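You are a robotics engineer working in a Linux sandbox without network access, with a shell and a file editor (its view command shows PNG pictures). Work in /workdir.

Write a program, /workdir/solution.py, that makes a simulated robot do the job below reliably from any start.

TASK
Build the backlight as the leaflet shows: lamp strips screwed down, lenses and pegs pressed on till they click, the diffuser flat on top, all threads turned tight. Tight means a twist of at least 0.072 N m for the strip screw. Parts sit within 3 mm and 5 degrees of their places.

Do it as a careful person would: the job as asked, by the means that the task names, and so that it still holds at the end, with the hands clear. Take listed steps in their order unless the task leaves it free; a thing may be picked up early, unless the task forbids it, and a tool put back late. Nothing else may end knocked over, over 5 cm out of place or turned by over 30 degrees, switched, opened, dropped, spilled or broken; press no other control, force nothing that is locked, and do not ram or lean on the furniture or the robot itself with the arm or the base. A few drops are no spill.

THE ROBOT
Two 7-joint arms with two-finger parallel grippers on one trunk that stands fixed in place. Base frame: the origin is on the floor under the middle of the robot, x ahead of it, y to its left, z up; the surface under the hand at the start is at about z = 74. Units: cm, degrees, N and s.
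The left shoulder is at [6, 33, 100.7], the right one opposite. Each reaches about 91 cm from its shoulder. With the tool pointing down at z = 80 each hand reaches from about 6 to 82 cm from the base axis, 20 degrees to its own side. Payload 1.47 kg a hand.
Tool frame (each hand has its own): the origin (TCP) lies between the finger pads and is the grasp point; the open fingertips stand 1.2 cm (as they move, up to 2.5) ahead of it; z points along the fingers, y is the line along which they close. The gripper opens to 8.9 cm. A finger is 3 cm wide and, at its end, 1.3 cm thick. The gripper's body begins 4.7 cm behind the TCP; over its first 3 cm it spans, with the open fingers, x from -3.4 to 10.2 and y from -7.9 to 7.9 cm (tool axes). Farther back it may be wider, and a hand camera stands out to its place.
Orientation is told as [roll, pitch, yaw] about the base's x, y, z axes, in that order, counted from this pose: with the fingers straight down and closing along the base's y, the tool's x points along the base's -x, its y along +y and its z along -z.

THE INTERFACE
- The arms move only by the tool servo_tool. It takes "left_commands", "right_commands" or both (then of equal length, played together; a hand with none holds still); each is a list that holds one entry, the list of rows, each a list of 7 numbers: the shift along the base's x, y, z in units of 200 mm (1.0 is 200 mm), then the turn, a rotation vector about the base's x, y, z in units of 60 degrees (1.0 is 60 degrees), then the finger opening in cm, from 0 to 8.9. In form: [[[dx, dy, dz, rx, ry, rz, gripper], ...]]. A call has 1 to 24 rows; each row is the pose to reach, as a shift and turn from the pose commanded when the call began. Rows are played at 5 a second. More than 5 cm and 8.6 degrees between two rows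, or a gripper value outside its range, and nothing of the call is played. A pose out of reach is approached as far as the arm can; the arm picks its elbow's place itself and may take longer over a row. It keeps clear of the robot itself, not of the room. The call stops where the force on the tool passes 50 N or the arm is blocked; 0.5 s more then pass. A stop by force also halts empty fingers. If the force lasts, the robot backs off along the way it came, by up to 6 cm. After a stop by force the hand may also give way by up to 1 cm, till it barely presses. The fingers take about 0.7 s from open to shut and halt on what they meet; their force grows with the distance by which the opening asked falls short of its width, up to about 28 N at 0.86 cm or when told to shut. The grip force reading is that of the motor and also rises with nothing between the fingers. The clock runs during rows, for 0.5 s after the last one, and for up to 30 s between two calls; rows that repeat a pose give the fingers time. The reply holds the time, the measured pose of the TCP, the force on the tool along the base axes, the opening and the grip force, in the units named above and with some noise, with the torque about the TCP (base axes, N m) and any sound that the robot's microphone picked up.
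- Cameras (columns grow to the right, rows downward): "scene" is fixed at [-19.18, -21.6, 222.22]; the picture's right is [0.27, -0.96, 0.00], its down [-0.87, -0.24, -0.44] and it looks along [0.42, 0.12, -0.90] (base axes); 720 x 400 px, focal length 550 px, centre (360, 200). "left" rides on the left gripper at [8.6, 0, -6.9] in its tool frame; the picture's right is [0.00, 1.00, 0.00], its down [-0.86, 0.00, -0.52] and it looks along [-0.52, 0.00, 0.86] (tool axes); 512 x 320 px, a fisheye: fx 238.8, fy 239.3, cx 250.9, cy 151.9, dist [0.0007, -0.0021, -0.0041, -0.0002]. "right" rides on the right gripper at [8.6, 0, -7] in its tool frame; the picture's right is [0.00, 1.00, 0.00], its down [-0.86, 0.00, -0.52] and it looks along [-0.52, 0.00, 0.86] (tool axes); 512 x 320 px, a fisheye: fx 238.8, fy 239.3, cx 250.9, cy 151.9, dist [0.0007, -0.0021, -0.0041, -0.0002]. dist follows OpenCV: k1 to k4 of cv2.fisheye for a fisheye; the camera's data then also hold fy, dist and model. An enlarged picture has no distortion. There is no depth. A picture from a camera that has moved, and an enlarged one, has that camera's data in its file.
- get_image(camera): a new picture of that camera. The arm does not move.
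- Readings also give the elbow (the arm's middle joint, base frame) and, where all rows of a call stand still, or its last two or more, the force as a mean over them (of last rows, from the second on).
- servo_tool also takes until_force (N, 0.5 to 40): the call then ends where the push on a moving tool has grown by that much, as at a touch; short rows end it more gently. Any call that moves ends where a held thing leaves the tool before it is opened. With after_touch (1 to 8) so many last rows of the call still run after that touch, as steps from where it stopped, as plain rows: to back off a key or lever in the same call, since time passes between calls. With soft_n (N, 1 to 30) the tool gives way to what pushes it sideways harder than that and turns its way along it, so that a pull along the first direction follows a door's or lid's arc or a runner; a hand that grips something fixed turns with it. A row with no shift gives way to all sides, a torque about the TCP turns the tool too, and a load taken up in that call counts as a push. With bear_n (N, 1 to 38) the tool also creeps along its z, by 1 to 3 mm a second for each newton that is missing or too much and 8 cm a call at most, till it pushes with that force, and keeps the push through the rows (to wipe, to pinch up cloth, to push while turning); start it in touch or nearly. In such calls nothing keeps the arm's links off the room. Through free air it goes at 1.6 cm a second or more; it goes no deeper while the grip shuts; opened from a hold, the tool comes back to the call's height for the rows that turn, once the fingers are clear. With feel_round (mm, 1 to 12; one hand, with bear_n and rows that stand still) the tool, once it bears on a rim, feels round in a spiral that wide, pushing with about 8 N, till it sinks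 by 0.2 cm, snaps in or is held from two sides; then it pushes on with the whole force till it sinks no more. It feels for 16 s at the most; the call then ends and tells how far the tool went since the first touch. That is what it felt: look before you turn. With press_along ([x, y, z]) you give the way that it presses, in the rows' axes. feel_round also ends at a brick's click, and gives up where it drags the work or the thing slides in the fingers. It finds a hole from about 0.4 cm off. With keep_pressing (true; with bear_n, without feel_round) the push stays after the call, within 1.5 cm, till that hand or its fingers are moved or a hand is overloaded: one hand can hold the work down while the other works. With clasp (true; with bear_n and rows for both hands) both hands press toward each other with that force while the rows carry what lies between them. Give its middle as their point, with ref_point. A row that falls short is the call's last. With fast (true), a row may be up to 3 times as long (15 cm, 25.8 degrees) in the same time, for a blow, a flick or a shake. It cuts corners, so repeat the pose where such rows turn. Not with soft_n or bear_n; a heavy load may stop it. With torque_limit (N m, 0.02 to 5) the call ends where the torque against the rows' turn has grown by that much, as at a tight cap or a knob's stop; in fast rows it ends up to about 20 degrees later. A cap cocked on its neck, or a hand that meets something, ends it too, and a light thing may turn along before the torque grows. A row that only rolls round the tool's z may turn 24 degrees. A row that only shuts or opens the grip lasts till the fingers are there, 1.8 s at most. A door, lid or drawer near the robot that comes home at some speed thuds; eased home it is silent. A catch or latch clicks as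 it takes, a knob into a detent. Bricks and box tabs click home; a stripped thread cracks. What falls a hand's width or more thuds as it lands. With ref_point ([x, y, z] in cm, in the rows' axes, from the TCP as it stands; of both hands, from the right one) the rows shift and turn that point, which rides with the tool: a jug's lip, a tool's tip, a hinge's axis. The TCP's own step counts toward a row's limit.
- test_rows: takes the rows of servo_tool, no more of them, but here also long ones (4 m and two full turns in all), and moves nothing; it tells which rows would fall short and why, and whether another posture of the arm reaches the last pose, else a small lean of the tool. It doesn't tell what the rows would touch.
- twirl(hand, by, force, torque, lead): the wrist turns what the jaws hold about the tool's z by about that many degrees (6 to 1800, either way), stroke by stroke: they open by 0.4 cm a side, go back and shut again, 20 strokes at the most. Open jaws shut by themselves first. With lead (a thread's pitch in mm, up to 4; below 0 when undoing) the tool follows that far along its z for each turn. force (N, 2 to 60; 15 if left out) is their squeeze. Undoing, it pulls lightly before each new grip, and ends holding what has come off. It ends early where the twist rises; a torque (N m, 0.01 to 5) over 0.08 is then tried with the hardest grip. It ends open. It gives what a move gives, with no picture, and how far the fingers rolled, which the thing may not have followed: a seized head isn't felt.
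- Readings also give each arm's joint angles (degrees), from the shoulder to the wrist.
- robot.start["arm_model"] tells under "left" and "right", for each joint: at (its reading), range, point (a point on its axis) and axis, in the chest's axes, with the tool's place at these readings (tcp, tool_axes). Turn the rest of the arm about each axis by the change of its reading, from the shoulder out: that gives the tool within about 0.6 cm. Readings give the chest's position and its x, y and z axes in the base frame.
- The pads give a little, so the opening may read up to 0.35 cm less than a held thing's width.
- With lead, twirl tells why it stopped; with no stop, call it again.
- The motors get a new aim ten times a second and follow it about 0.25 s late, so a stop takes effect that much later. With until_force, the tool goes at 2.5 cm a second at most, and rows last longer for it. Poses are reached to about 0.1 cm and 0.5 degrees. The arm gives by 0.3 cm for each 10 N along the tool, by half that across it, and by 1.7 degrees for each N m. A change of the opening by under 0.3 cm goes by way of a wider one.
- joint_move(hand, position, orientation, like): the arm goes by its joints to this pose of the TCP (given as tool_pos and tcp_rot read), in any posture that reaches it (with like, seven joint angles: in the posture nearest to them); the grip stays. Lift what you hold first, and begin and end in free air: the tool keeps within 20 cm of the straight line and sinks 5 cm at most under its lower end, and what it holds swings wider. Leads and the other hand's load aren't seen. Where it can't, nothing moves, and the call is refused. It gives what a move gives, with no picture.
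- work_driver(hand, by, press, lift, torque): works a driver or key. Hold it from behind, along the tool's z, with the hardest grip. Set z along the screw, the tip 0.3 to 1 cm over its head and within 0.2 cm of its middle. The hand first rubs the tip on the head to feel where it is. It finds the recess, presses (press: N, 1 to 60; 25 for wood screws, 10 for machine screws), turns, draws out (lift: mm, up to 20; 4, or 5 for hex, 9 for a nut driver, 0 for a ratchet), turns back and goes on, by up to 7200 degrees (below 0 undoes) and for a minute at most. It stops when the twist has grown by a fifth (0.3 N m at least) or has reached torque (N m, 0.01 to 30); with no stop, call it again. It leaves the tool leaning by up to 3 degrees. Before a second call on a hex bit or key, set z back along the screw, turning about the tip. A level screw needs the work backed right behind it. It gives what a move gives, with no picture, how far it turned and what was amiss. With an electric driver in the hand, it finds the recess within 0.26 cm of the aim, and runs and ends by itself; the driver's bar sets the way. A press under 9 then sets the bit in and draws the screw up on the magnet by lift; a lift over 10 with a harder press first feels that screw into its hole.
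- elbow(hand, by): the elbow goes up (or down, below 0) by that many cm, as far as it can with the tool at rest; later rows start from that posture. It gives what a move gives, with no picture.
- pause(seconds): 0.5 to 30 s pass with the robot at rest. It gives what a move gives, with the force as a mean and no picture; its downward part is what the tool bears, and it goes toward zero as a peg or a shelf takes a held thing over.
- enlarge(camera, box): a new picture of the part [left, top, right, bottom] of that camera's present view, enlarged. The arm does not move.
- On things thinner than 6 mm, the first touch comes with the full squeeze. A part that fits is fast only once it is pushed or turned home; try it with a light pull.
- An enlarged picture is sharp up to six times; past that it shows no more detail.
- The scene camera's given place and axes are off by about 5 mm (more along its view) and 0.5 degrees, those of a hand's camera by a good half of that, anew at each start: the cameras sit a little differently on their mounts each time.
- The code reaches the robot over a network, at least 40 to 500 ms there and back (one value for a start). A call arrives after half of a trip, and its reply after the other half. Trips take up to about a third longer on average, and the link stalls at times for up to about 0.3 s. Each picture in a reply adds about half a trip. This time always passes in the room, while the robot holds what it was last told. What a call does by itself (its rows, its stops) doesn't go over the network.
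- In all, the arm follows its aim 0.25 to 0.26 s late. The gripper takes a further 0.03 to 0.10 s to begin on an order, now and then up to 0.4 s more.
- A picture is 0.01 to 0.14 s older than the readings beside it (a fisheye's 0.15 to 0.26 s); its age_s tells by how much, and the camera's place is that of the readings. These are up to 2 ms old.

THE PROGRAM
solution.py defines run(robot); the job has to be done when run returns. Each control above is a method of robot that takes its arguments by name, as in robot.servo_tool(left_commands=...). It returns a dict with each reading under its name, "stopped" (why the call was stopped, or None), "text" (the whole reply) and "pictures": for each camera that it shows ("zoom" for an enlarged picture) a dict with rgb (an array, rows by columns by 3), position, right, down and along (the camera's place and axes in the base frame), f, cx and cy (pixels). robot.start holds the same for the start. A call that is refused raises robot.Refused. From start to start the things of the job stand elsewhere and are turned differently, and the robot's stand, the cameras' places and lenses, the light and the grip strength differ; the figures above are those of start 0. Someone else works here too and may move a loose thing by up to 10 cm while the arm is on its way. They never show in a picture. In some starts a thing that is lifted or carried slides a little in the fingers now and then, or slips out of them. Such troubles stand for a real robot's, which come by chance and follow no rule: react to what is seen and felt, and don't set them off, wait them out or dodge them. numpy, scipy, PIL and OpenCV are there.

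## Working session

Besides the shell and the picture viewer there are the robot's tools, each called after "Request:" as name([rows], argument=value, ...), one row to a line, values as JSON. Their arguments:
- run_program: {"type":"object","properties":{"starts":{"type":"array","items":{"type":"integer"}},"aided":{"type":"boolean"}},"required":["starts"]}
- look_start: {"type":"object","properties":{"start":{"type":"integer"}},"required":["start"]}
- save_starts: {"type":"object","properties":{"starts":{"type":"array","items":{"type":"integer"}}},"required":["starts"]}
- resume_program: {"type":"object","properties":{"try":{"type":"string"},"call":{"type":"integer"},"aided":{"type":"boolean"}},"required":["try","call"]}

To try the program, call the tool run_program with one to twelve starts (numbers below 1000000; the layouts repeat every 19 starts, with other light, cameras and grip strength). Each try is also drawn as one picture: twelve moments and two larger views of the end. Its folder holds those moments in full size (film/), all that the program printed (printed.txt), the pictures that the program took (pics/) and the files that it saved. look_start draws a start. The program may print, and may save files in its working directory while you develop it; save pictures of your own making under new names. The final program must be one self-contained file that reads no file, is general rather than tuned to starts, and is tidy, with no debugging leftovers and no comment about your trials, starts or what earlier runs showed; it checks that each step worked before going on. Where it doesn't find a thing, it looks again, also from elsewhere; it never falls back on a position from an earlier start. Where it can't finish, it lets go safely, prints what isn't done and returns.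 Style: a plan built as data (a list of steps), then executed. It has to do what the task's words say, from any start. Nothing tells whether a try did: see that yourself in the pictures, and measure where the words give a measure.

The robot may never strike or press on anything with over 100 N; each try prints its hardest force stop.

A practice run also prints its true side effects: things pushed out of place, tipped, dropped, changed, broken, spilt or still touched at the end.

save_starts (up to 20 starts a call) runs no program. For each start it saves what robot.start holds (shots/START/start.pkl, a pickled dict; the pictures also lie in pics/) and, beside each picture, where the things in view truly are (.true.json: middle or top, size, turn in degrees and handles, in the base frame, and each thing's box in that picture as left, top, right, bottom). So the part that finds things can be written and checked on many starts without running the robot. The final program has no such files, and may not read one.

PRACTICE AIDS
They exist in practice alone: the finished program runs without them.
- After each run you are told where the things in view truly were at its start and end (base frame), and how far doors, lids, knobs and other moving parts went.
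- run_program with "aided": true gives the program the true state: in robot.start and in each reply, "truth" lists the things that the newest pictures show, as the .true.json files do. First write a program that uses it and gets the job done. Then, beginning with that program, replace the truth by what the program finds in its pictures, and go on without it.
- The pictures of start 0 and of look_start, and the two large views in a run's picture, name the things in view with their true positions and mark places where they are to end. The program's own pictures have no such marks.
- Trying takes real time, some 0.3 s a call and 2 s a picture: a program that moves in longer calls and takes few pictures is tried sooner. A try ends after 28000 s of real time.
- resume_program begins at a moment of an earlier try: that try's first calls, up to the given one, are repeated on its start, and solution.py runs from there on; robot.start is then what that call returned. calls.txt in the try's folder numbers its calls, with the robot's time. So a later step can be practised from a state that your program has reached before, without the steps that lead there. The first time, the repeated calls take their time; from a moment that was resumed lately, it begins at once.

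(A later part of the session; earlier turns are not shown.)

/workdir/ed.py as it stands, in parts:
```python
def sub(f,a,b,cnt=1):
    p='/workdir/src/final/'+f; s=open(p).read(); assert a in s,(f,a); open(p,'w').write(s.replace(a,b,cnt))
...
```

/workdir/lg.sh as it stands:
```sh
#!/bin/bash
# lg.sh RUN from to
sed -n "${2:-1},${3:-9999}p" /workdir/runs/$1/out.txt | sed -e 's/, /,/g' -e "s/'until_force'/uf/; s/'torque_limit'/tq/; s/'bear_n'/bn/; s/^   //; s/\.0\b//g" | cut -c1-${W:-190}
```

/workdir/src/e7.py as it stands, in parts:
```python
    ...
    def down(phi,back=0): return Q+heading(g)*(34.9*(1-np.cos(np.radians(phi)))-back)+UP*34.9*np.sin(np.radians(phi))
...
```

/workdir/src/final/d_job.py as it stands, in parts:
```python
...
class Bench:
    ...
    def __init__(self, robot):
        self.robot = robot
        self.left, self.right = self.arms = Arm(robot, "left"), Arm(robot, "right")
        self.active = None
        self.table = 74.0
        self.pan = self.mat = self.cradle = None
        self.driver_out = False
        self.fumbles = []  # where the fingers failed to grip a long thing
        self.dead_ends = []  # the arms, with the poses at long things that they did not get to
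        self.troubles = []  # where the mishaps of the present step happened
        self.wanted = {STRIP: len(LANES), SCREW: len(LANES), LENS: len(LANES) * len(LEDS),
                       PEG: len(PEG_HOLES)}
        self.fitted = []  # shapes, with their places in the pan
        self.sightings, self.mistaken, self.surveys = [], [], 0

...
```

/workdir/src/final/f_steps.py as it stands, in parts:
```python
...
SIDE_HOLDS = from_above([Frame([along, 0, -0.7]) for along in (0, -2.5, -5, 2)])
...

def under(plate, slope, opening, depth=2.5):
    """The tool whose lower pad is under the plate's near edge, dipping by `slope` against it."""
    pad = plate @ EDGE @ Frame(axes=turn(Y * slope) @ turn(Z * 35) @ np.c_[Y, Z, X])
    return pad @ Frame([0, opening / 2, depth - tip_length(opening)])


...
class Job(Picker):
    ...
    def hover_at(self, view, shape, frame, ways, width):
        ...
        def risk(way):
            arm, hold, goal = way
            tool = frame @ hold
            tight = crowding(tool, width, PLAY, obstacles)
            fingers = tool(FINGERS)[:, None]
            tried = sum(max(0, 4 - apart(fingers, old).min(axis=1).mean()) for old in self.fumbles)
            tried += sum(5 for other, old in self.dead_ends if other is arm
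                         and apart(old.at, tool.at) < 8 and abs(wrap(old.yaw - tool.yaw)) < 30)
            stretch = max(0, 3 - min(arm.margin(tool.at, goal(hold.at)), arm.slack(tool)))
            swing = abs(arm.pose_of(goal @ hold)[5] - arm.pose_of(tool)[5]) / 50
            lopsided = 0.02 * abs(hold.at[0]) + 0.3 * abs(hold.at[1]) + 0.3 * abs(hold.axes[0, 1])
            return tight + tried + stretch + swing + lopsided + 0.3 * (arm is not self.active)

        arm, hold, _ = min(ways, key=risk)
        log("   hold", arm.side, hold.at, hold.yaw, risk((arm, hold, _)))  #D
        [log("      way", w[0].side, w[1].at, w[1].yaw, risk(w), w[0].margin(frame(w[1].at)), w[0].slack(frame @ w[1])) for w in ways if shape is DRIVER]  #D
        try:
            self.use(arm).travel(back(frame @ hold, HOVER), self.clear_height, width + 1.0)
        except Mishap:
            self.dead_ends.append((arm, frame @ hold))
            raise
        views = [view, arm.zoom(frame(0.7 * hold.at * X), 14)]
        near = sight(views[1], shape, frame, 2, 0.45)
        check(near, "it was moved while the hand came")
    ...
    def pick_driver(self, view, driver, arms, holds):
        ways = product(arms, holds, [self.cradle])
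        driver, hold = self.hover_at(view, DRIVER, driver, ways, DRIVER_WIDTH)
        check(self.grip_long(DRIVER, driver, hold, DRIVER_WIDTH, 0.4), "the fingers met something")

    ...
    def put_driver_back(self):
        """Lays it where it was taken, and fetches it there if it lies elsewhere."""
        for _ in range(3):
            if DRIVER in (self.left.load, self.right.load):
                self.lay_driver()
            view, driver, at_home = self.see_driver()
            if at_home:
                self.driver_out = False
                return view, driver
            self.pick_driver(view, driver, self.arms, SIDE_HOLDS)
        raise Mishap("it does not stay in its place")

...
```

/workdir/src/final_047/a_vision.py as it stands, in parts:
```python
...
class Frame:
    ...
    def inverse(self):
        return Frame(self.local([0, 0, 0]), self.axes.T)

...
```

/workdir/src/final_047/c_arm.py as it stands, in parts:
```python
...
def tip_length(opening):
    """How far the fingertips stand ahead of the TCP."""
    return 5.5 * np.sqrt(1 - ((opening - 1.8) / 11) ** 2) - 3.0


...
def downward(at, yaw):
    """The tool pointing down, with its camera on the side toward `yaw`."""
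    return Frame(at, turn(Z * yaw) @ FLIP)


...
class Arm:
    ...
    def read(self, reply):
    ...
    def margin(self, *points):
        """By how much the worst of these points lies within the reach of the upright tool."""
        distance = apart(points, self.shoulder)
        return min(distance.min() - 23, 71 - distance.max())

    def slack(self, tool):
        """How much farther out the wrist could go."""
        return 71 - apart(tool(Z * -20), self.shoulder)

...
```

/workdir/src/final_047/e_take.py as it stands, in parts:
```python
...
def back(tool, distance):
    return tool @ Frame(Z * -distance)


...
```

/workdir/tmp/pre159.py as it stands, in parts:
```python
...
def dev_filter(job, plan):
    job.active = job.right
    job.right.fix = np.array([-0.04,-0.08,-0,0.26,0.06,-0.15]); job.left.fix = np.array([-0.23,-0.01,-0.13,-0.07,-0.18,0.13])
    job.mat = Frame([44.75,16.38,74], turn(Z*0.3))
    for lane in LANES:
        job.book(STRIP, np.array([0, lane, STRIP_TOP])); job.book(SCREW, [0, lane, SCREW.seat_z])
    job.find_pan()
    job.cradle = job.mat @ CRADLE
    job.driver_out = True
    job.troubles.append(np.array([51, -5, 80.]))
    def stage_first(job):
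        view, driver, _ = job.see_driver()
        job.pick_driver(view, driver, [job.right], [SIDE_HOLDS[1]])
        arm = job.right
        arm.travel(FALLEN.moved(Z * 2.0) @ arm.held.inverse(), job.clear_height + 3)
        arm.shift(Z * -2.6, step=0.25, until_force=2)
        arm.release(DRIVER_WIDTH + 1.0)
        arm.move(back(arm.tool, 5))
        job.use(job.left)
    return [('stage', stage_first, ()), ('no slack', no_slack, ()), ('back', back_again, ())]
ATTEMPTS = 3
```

```bash
cd /workdir; W=210 ./lg.sh 052_start159 1 160 | grep -v settled
```

```text
locate PAN [3] [0.81] [42.24,-14.53,74.88] y-94.2 t0
sight PAN_MARKS [4] [0.95] [42.28,-14.56,74.88] y-94.1 t0 d [0.04,-0.03,0]
== stage ()
locate DRIVER [5] [0.7] [51.28,-3.15,77.82] y-117.1 t11
sight DRIVER [6] [0.79] [51.29,-3.33,77.82] y-117.2 t11 d [0.01,-0.18,0]
sight DRIVER [6] [-0.53] [52.21,-2.21,77.82] y64.2 t11 d [0.93,0.94,0]
ends DRIVER [6] [0.78] [51.28,-3.35,77.88] y-117.1 t11
hold right [0,0,1.8] 180 10.72
   way right [0,0,1.8] 180 10.72 17.19 20.59
sight DRIVER [7] [0.76] [51.35,-3.31,77.88] y-117.1 t11 d [0.08,0.04,0]
long DRIVER [6,7] [0.78,0.78] [51.28,-3.39,77.82] y-116.9 t12
> r {uf: 4} [51.02,-3.97,81.05,-0.3,-11.7,62.8] F [-0.3,-0.1,1] w 4.18 
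> r {uf: 3} [51.22,-3.68,79.85,0.3,-11.6,62.7] F [0.4,-0.1,-0.2] w 4.18 STOP
grasp 3.38 [3.2] [-0.13,-0,2.13]
> r {uf: 4.5} [51.17,-3.75,82.94,0.3,-11.7,62.7] F [0.3,-1.4,-0.6] w 2.01 STOP stopped in row 5 (right hand): the held thing left the tool; the commanded pose is now the measured one
!! MISHAP stage the right hand lost what it held 
> r {uf: 5} [50.87,-4.26,85.82,0.3,-11.6,62.7] F [0.7,-0.7,-0.1] w 2.01 
locate PAN [8] [0.81] [42.23,-14.55,74.88] y-94.2 t0
sight PAN_MARKS [9] [0.95] [42.27,-14.56,74.88] y-94.1 t0 d [0.04,-0.02,0]
orange 0.64
== stage ()
locate DRIVER [11] [0.73] [51.22,-2.96,77.88] y-117.8 t11
sight DRIVER [12] [0.82] [51.23,-3.14,77.88] y-117.9 t11 d [0.01,-0.17,0]
sight DRIVER [12] [-0.55] [52.2,-2.08,77.88] y64.1 t11 d [0.98,0.89,0]
ends DRIVER [12] [0.83] [51.23,-3.14,77.88] y-117.8 t11
hold right [0,0,1.8] 180 14.45
   way right [0,0,1.8] 180 14.45 17.11 20.55
sight DRIVER [13] [0.76] [51.26,-3.2,77.88] y-117.8 t11 d [0.03,-0.06,0]
long DRIVER [12,13] [0.82,0.76] [51.25,-3.19,77.88] y-117.8 t12
> r {uf: 4} [50.88,-3.82,81.24,-0.2,-11.7,62.1] F [0.1,0.6,-0.4] w 4.16 
> r {uf: 3} [51.11,-3.52,79.85,0.1,-12.1,61.9] F [-0.4,0.6,0.3] w 4.16 STOP
grasp 3.36 [3.2] [-0.09,-0,2.11]
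> r {uf: 4.5} [51.11,-3.52,82.9,0.2,-12.1,61.9] F [0.1,-0.3,-1.3] w 3.36 
> r {uf: 2} [57.63,-15.36,79.23,-0.2,15.7,7.3] F [0.6,0.3,-1.1] w 3.36 STOP
-- done; call 41 t 784 rt 64
== no slack ()
-- done; call 41 t 784 rt 64
== back ()
elbow left [14.3,23.9,61.9,93.6,-41.4,75.6,92] [51.7,13.7,14.6,95.1,-23.5,67.7,81.4]
locate DRIVER [14] NONE
locate DRIVER [15] [0.75] [57.08,-15.46,76.71] y-172.1 t11
sight DRIVER [16] [0.82] [57.11,-15.44,76.71] y-172.3 t11 d [0.03,0.02,0]
sight DRIVER [16] NONE
ends DRIVER [16] [0.8] [57.04,-15.45,76.71] y-172.3 t11
hold left [0,0,1.8] 0 6.35
   way left [0,0,1.8] 0 6.35 0.4 -2.16
   way left [0,0,1.8] 180 20.36 0.4 -2.16
   way left [-2.5,0,1.8] 0 7.97 -1.16 -3.81
   way left [-2.5,0,1.8] 180 38.26 -1.16 -3.81
   way left [-5,0,1.8] 0 9.63 -2.78 -5.49
   way left [-5,0,1.8] 180 39.93 -2.78 -5.49
   way left [2,0,1.8] 0 16.62 1.62 -0.88
   way left [2,0,1.8] 180 16.92 1.62 -0.88
   way right [0,0,1.8] 180 17.17 16.68 12.77
   way right [-2.5,0,1.8] 180 33.5 14.27 10.36
   way right [-5,0,1.8] 180 33.55 11.86 7.95
   way right [2,0,1.8] 180 14.94 18.6 14.7
SHORT [56.52,-12.98,88.42,0.1,-11.1,-167] [58.08,-15.31,81.9,0,-11.46,-172.25] [44.4,70.6,-30.9,21.1,37.2,98.6,-132.5] ['left hand out of reach,approached as far as the arm can: row 11 (row 11: the arm is stret
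backed out [47.4,11.08,97.48,-0.2,-7.5,-93.4] [47.38,11.06,97.36,-0.1,-7.3,-93.4]
!! MISHAP back the left arm fell short 
> l {uf: 5} [47.48,11.52,100.49,-0.2,-7.4,-93.5] F [-0.6,0.1,0.2] w 4.18 
locate PAN [17] [0.81] [42.3,-14.74,74.88] y-94.2 t0
sight PAN_MARKS [18] [0.95] [42.29,-14.73,74.88] y-94.2 t0 d [-0,0.01,0]
orange 0.66
== back ()
locate DRIVER [20] NONE
elbow left [23.8,-51.3,-47.9,135.5,-35.7,85.3,34.8] [-18,-32,-20,137.9,-11,72.7,10.4]
locate DRIVER [21] [0.75] [57.11,-15.49,76.71] y-172.1 t11
sight DRIVER [22] [0.81] [57.12,-15.45,76.71] y-172.2 t11 d [0,0.04,0]
sight DRIVER [22] NONE
ends DRIVER [22] [0.8] [57.1,-15.45,76.71] y-172.2 t11
hold left [0,0,1.8] 0 11.4
   way left [0,0,1.8] 0 11.4 0.36 -2.21
   way left [0,0,1.8] 180 20.79 0.36 -2.21
   way left [-2.5,0,1.8] 0 13.01 -1.21 -3.85
   way left [-2.5,0,1.8] 180 38.31 -1.21 -3.85
   way left [-5,0,1.8] 0 14.72 -2.83 -5.54
   way left [-5,0,1.8] 180 39.98 -2.83 -5.54
   way left [2,0,1.8] 0 21.62 1.57 -0.93
   way left [2,0,1.8] 180 16.92 1.57 -0.93
   way right [0,0,1.8] 180 17.55 16.62 12.71
   way right [-2.5,0,1.8] 180 33.5 14.21 10.3
   way right [-5,0,1.8] 180 33.55 11.8 7.89
   way right [2,0,1.8] 180 14.9 18.54 14.64
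SHORT [56.65,-12.76,88.32,-0.2,-11.2,-167.1] [58.15,-15.31,81.9,0,-11.46,-172.24] [37.3,68.7,8,22.7,1.4,95.6,-126.4] ['left hand out of reach,approached as far as the arm can: row 12 (row 12: the arm is stretch
backed out [47.29,11.03,97.49,0.2,-7.5,-93.5] [47.4,11.05,97.44,-0.1,-7.2,-93.4]
!! MISHAP back the left arm fell short 
> l {uf: 5} [47.36,11.33,100.48,0.2,-7.5,-93.5] F [-1,-0.6,0.4] w 4.17 
locate PAN [23] [0.81] [42.31,-14.72,74.88] y-94.2 t0
sight PAN_MARKS [24] [0.95] [42.31,-14.72,74.88] y-94.2 t0 d [-0,0,0]
orange 0.64
== back ()
locate DRIVER [26] NONE
locate DRIVER [27] [0.76] [57.09,-15.47,76.71] y-172.1 t11
sight DRIVER [28] [0.82] [57.11,-15.46,76.71] y-172.3 t11 d [0.02,0.01,0]
sight DRIVER [28] NONE
ends DRIVER [28] [0.81] [57.1,-15.46,76.71] y-172.2 t11
hold right [2,0,1.8] 180 14.94
   way left [0,0,1.8] 0 16.41 0.34 -2.22
   way left [0,0,1.8] 180 20.81 0.34 -2.22
   way left [-2.5,0,1.8] 0 18.02 -1.22 -3.86
   way left [-2.5,0,1.8] 180 38.32 -1.22 -3.86
   way left [-5,0,1.8] 0 19.73 -2.84 -5.55
   way left [-5,0,1.8] 180 39.99 -2.84 -5.55
   way left [2,0,1.8] 0 26.68 1.56 -0.94
   way left [2,0,1.8] 180 16.98 1.56 -0.94
   way right [0,0,1.8] 180 17.56 16.62 12.72
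   way right [-2.5,0,1.8] 180 33.5 14.21 10.3
   way right [-5,0,1.8] 180 33.55 11.8 7.89
   way right [2,0,1.8] 180 14.94 18.54 14.64
sight DRIVER [29] [-0.01] [57.27,-15.36,76.71] y-172.2 t11 d [0.16,0.1,0]
long DRIVER [28,29] [0.8,0.4] [57.07,-15.41,76.5] y-171.9 t11
> r {uf: 4} [55.75,-15.61,80.08,0.2,10.8,7.9] F [-0.5,-0.6,-0.5] w 4.19 
> r {uf: 3} [55.68,-15.69,79.31,0.2,10.9,7.9] F [-0.3,0.1,-0.4] w 4.19 STOP
!! MISHAP back the fingers met something 
> r {uf: 5} [56.75,-15.5,85.32,0.2,10.8,7.9] F [-0.4,-0.2,0] w 4.19 
locate PAN [30] [0.78] [42.34,-14.66,74.88] y-94.1 t0
sight PAN_MARKS [31] [0.94] [42.33,-14.65,74.88] y-94.1 t0 d [-0.01,0.01,0]
orange 0.7
> r {uf: 5} [37.61,-9.62,104.32,-0.3,-19.1,-48.2] F [-0.2,0.5,0.4] w 8.85 
```

```bash
cd /workdir; python3 - <<'E'
exec(open('ed.py').read())
sub('f_steps.py','''            stretch = max(0, 3 - min(arm.margin(tool.at, goal(hold.at)), arm.slack(tool)))
''','''            stretch = max(0, 3 - arm.margin(tool.at, goal(hold.at))) + 30 * (arm.slack(tool) < 0)
''')
sub('f_steps.py','sum(5 for other','sum(15 for other')
sub('f_steps.py','''def under(plate, slope''','''def upright_hold(frame, hold):
    """The hold on a sloping thing, turned about the fingertips till the tool points down."""
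    tool = frame @ hold
    return frame.inverse() @ back(downward(tool(Z * tip_length(2)), tool.yaw), tip_length(2))


def under(plate, slope''')
sub('f_steps.py','''            self.pick_driver(view, driver, self.arms, SIDE_HOLDS)
''','''            upright = [upright_hold(driver, hold) for hold in SIDE_HOLDS]
            self.pick_driver(view, driver, self.arms, SIDE_HOLDS + upright)
''')
E
grep -n "def crowding" -A22 src/final/*.py; grep -n "def back" -A4 src/final/*.py; grep -n "def mat_clutter" -A16 src/final/b_things.py; grep -n "def yaw" -A3 src/final/a_vision.py
sed -i "s/('no slack', no_slack, ()), //" tmp/pre159.py; sed -i "s/^ATTEMPTS = 3/ATTEMPTS = 4/" tmp/pre159.py; sed -i 's/log("      way", w\[0\].side, w\[1\].at, w\[1\].yaw, risk/log("      way", w[0].side, w[1].at, w[1].yaw, w[1].tilt, risk/' src/final/f_steps.py; ./build.sh dev tmp/pre159.py
```

```text
src/final/e_take.py:49:def crowding(tool, width, play, obstacles):
src/final/e_take.py-50-    """Grows as the hand comes near the obstacles, or into them."""
src/final/e_take.py-51-    points = tool(hand_points(width, play))
src/final/e_take.py-52-    gap = min((block.gap(points).min() for block in obstacles), default=1)
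src/final/e_take.py-53-    return np.interp(gap, [-3, -0.3, 0, 0.1, 0.25, 0.6], [30, 10, 3.5, 1.4, 0.3, 0])
src/final/e_take.py-54-
src/final/e_take.py-55-
src/final/e_take.py-56-def grasps_of(part, frame):
src/final/e_take.py-57-    """The ways to take the part as it lies.
src/final/e_take.py-58-
src/final/e_take.py-59-    Upright, it can be fitted at once unless the hand has to lean to get at it. Otherwise it is
src/final/e_take.py-60-    taken by its foot and handed over. Any part may also just be moved to a bay.
src/final/e_take.py-61-    """
src/final/e_take.py-62-    top, level, width = bearing(frame.axes[:, 2]), Frame(frame.at), 2 * part.radius
src/final/e_take.py-63-    floor, grasps = frame.at[2] - part.depth(frame), []
src/final/e_take.py-64-
src/final/e_take.py-65-    def add(purpose, cost, frame, yaws, holds, width, room=0):
src/final/e_take.py-66-        for yaw, (lean, offset, bite, drawback) in product(yaws, holds):
src/final/e_take.py-67-            tool = pinching(frame, yaw, lean, offset, bite)
src/final/e_take.py-68-            scrape = max(0, floor + 0.05 - fingertips(tool, width)[:, 2].min())
src/final/e_take.py-69-            tool = tool.moved(Z * scrape)
src/final/e_take.py-70-            total = cost + drawback + 0.3 * abs(offset) - lean / 100 + 3 * scrape
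src/final/e_take.py-71-            grasps.extend(Grasp(purpose, tool, width, room + play, lean, total + narrow)
src/final/c_arm.py:146:    def back_out(self, way):
src/final/c_arm.py-147-        """Goes back along the part of the way that was made, so as not to stay in a dead end."""
src/final/c_arm.py-148-        reached = np.linalg.norm(np.array(way) - self.pose, axis=1).argmin()
src/final/c_arm.py-149-        self.servo(self.pace(way[:max(1, reached)][::-1], 4.5, 8.0)[:24])
src/final/c_arm.py-150-        log("   backed out", self.pose, way[0])  #D
--
src/final/e_take.py:40:def back(tool, distance):
src/final/e_take.py-41-    return tool @ Frame(Z * -distance)
src/final/e_take.py-42-
src/final/e_take.py-43-
src/final/e_take.py-44-def fingertips(tool, width):
120:def mat_clutter(mat, point):
121-    """The screwdriver, the cables, and the leaflet's slope, as near to the point as it may be."""
122-    leaflet = mat @ Frame(X * max(19, mat.local(point)[0] + 2.5), turn(Y * -55))
123-    blocks = [Block(mat, *block) for block in (*DRIVER_ROOM, CABLES)]
124-    return [*blocks, Block(leaflet, (0, 40), (-75, -21.5), 0)]
125-
126-
127-def spun(first, last, step):
128-    return [turn(Z * angle) for angle in np.arange(first, last, step)]
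129-
130-
131-UPRIGHT, INVERTED = [np.eye(3)], [OVER.axes]
132-LEANING = [axes @ turn(Y * 20) for axes in spun(0, 360, 45)]
133-
134-
135-class Part(Turned):
136-    """A sort of small part. Its frame lies on its axis, in the middle of its widest piece."""
88:    def yaw(self):
89-        return bearing(self.axes[:, 0])
90-
91-    @property
2362 solution.py
```

Request:
resume_program(try="049_start159", call=409, aided=false)

```text
start 159: the program ran to its end; ended at 884 s after 55 calls; force stops 0; side effects: none; picture: runs/053_start159/film.png
truly, at the start (base frame, cm): backlight pan middle [42.1, -14.8, 76.0], turned -90.0 degrees; diffuser plate middle [42.3, -48.8, 77.1], turned 169.0 degrees; lamp strip middle [44.8, 25.7, 76.1], turned 0.0 degrees; lamp strip middle [44.8, 22.3, 76.1], turned 0.0 degrees; lamp lens middle [27.1, 24.0, 74.4], turned -79.0 degrees; lamp lens middle [60.1, -1.7, 74.4], turned -90.0 degrees; lamp lens middle [27.3, 8.0, 74.4], turned 72.0 degrees; lamp lens middle [51.2, 30.7, 74.4], turned 159.0 degrees; lamp lens middle [31.1, 10.4, 74.8], turned -92.0 degrees; lamp lens middle [33.5, 29.5, 74.4], turned 32.0 degrees; lamp lens middle [60.6, -21.7, 74.4], turned -64.0 degrees; lamp lens middle [60.9, -7.8, 74.4], turned 42.0 degrees; support peg middle [32.3, 16.6, 75.8], turned 71.0 degrees; support peg middle [27.2, -10.1, 75.4], turned -7.0 degrees; support peg middle [39.6, 17.8, 75.8], turned -112.0 degrees; support peg middle [27.1, -5.4, 75.4], turned 157.0 degrees
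truly, at the end (base frame, cm): backlight pan middle [42.3, -14.7, 76.0], turned -94.0 degrees; diffuser plate middle [42.3, -48.8, 77.1], turned 169.0 degrees; lamp strip middle [46.7, -15.0, 75.4], turned -94.0 degrees; lamp strip middle [37.8, -14.3, 75.4], turned -94.0 degrees; lamp lens middle [27.1, 24.0, 74.4], turned -79.0 degrees; lamp lens middle [60.1, -1.7, 74.4], turned -90.0 degrees; lamp lens middle [27.3, 8.0, 74.4], turned 72.0 degrees; lamp lens middle [51.2, 30.7, 74.4], turned 159.0 degrees; lamp lens middle [31.1, 10.2, 74.8], turned -92.0 degrees; lamp lens middle [33.5, 29.5, 74.4], turned 32.0 degrees; lamp lens middle [60.6, -21.7, 74.4], turned -64.0 degrees; lamp lens middle [60.9, -7.8, 74.4], turned 42.0 degrees; support peg middle [32.3, 16.4, 75.8], turned 71.0 degrees; support peg middle [27.2, -10.1, 75.4], turned -7.0 degrees; support peg middle [39.6, 17.6, 75.8], turned -111.0 degrees; support peg middle [27.1, -5.4, 75.4], turned 157.0 degrees
```

```bash
cd /workdir; W=210 ./lg.sh 053_start159 1 200 | grep -v settled | sed -n '/== back/,$p'
```

```text
== back ()
elbow left [13.7,23.7,62.2,94,-41.1,75,91.8] [52.1,13.3,13.9,95.6,-23,67.1,81]
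locate DRIVER [8] NONE
locate DRIVER [9] [0.74] [57.06,-15.51,76.71] y-171.3 t11
sight DRIVER [10] [0.81] [57.06,-15.47,76.71] y-171.6 t11 d [0,0.05,0]
sight DRIVER [10] NONE
ends DRIVER [10] [0.81] [57.06,-15.46,76.71] y-171.6 t11
hold right [0.5,0,1.75] 180 3.45
   way left [0,0,1.8] 0 180 36.35 0.38 -2.14
   way left [0,0,1.8] 180 180 50.58 0.38 -2.14
   way left [-2.5,0,1.8] 0 180 37.95 -1.16 -3.77
   way left [-2.5,0,1.8] 180 180 68.27 -1.16 -3.77
   way left [-5,0,1.8] 0 180 39.61 -2.75 -5.43
   way left [-5,0,1.8] 180 180 69.91 -2.75 -5.43
   way left [2,0,1.8] 0 180 46.64 1.58 -0.88
   way left [2,0,1.8] 180 180 46.97 1.58 -0.88
   way left [0.5,0,1.75] -0 168.54 6.06 0.69 0.69
   way left [0.5,0,1.75] 180 168.54 6.38 0.69 0.69
   way left [-2,0,1.75] -0 168.54 37.62 -0.84 -0.84
   way left [-2,0,1.75] 180 168.54 51.62 -0.84 -0.84
   way left [-4.5,0,1.75] -0 168.54 39.25 -2.43 -2.43
   way left [-4.5,0,1.75] 180 168.54 69.58 -2.43 -2.43
   way left [2.5,-0,1.75] -0 168.54 17.2 1.88 1.88
   way left [2.5,-0,1.75] 180 168.54 17.53 1.88 1.88
   way right [0,0,1.8] 180 180 17.34 16.66 12.75
   way right [-2.5,0,1.8] 180 180 33.49 14.25 10.34
   way right [-5,0,1.8] 180 180 33.54 11.84 7.92
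   way right [2,0,1.8] 180 180 14.93 18.59 14.68
   way right [0.5,0,1.75] 180 168.54 3.45 17.15 17.15
   way right [-2,0,1.75] 180 168.54 17.15 14.74 14.74
   way right [-4.5,0,1.75] 180 168.54 33.53 12.33 12.33
   way right [2.5,-0,1.75] 180 168.54 15.78 19.08 19.08
sight DRIVER [11] [0.78] [57.04,-15.41,76.71] y-171.6 t11 d [-0.01,0.05,0]
long DRIVER [10,11] [0.8,0.83] [57,-15.42,76.42] y-171.5 t9
> r {uf: 4} [56.72,-15.49,79.72,0.1,-1.9,8.4] F [-0.6,0.5,-0.5] w 4.17 
> r {uf: 3} [56.93,-15.51,78.23,0.1,-1.9,8.4] F [0.6,-0.1,-0.4] w 4.17 
grasp 3.28 [3.2] [0.12,-0,1.8]
> r {uf: 4.5} [56.78,-15.48,81.3,-0.2,-2.4,8.9] F [0.7,-0.5,-0.4] w 3.28 
> r {uf: 2.5} [41.69,8.12,77.75,-0.4,-11.7,180.8] F [0,-0.2,-0.3] w 3.28 STOP
unwind right [-59.6,9.9,77.2,105.4,5.2,84,-129.6] [6.8,2.6,6,105.3,13.4,85.3,-136.8] [47.23,-17.94,101.49,-0.4,-18.9,147] [-0.04,-0.01,-0.02,0,0.1,0] None
locate DRIVER [12] NONE
locate DRIVER [13] NONE
locate DRIVER [14] [0.76] [41.02,8.29,75.92] y0.2 t0
sight DRIVER [15] [0.82] [41.06,8.27,75.92] y0.2 t0 d [0.04,-0.01,0]
sight DRIVER [15] [-0.58] [42.37,7.33,75.92] y-178.6 t0 d [1.35,-0.96,0]
ends DRIVER [15] [0.82] [41.07,8.28,75.92] y0.2 t0
-- done; call 51 t 872.4 rt 162
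> r {uf: 5} [43.38,1.76,103.21,-0.3,-18.7,109.6] F [-0.5,-0.4,1] w 8.86 
```

```bash
cd /workdir; python3 - <<'E'
exec(open('ed.py').read())
sub('f_steps.py','''        self.fumbles = []
        return True''','''        self.fumbles, self.dead_ends = [], []
        return True''')
sub('d_job.py','# the arms, with the poses at long things that they did not get to','# an arm and its pose, where it failed to get to a long thing')
E
./build.sh final; awk 'length>100' solution.py; grep -n "[^.]log(\|note(\|#D\|#F\|open(\|pickle\|Recorder\|truth\|traceback\|FALLEN" solution.py; diff tmp/solution_final_048.py solution.py; cp solution.py tmp/solution_final_054.py
```

```text
2194 solution.py
940a941
>         self.dead_ends = []  # an arm and its pose, where it failed to get to a long thing
1515a1517,1522
> def upright_hold(frame, hold):
>     """The hold on a sloping thing, turned about the fingertips till the tool points down."""
>     tool = frame @ hold
>     return frame.inverse() @ back(downward(tool(Z * tip_length(2)), tool.yaw), tip_length(2))
> 
> 
1580,1581c1587,1589
<             tight = crowding(frame @ hold, width, PLAY, obstacles)
<             fingers = (frame @ hold)(FINGERS)[:, None]
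---
>             tool = frame @ hold
>             tight = crowding(tool, width, PLAY, obstacles)
>             fingers = tool(FINGERS)[:, None]
1583,1584c1591,1594
<             stretch = max(0, 3 - arm.margin(frame(hold.at), goal(hold.at)))
<             swing = abs(arm.pose_of(goal @ hold)[5] - arm.pose_of(frame @ hold)[5]) / 50
---
>             tried += sum(15 for other, old in self.dead_ends if other is arm
>                          and apart(old.at, tool.at) < 8 and abs(wrap(old.yaw - tool.yaw)) < 30)
>             stretch = max(0, 3 - arm.margin(tool.at, goal(hold.at))) + 30 * (arm.slack(tool) < 0)
>             swing = abs(arm.pose_of(goal @ hold)[5] - arm.pose_of(tool)[5]) / 50
1589c1599,1603
<         self.use(arm).travel(back(frame @ hold, HOVER), self.clear_height, width + 1.0)
---
>         try:
>             self.use(arm).travel(back(frame @ hold, HOVER), self.clear_height, width + 1.0)
>         except Mishap:
>             self.dead_ends.append((arm, frame @ hold))
>             raise
1605c1619
<         self.fumbles = []
---
>         self.fumbles, self.dead_ends = [], []
1843c1857,1858
<             self.pick_driver(view, driver, self.arms, SIDE_HOLDS)
---
>             upright = [upright_hold(driver, hold) for hold in SIDE_HOLDS]
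>             self.pick_driver(view, driver, self.arms, SIDE_HOLDS + upright)
```

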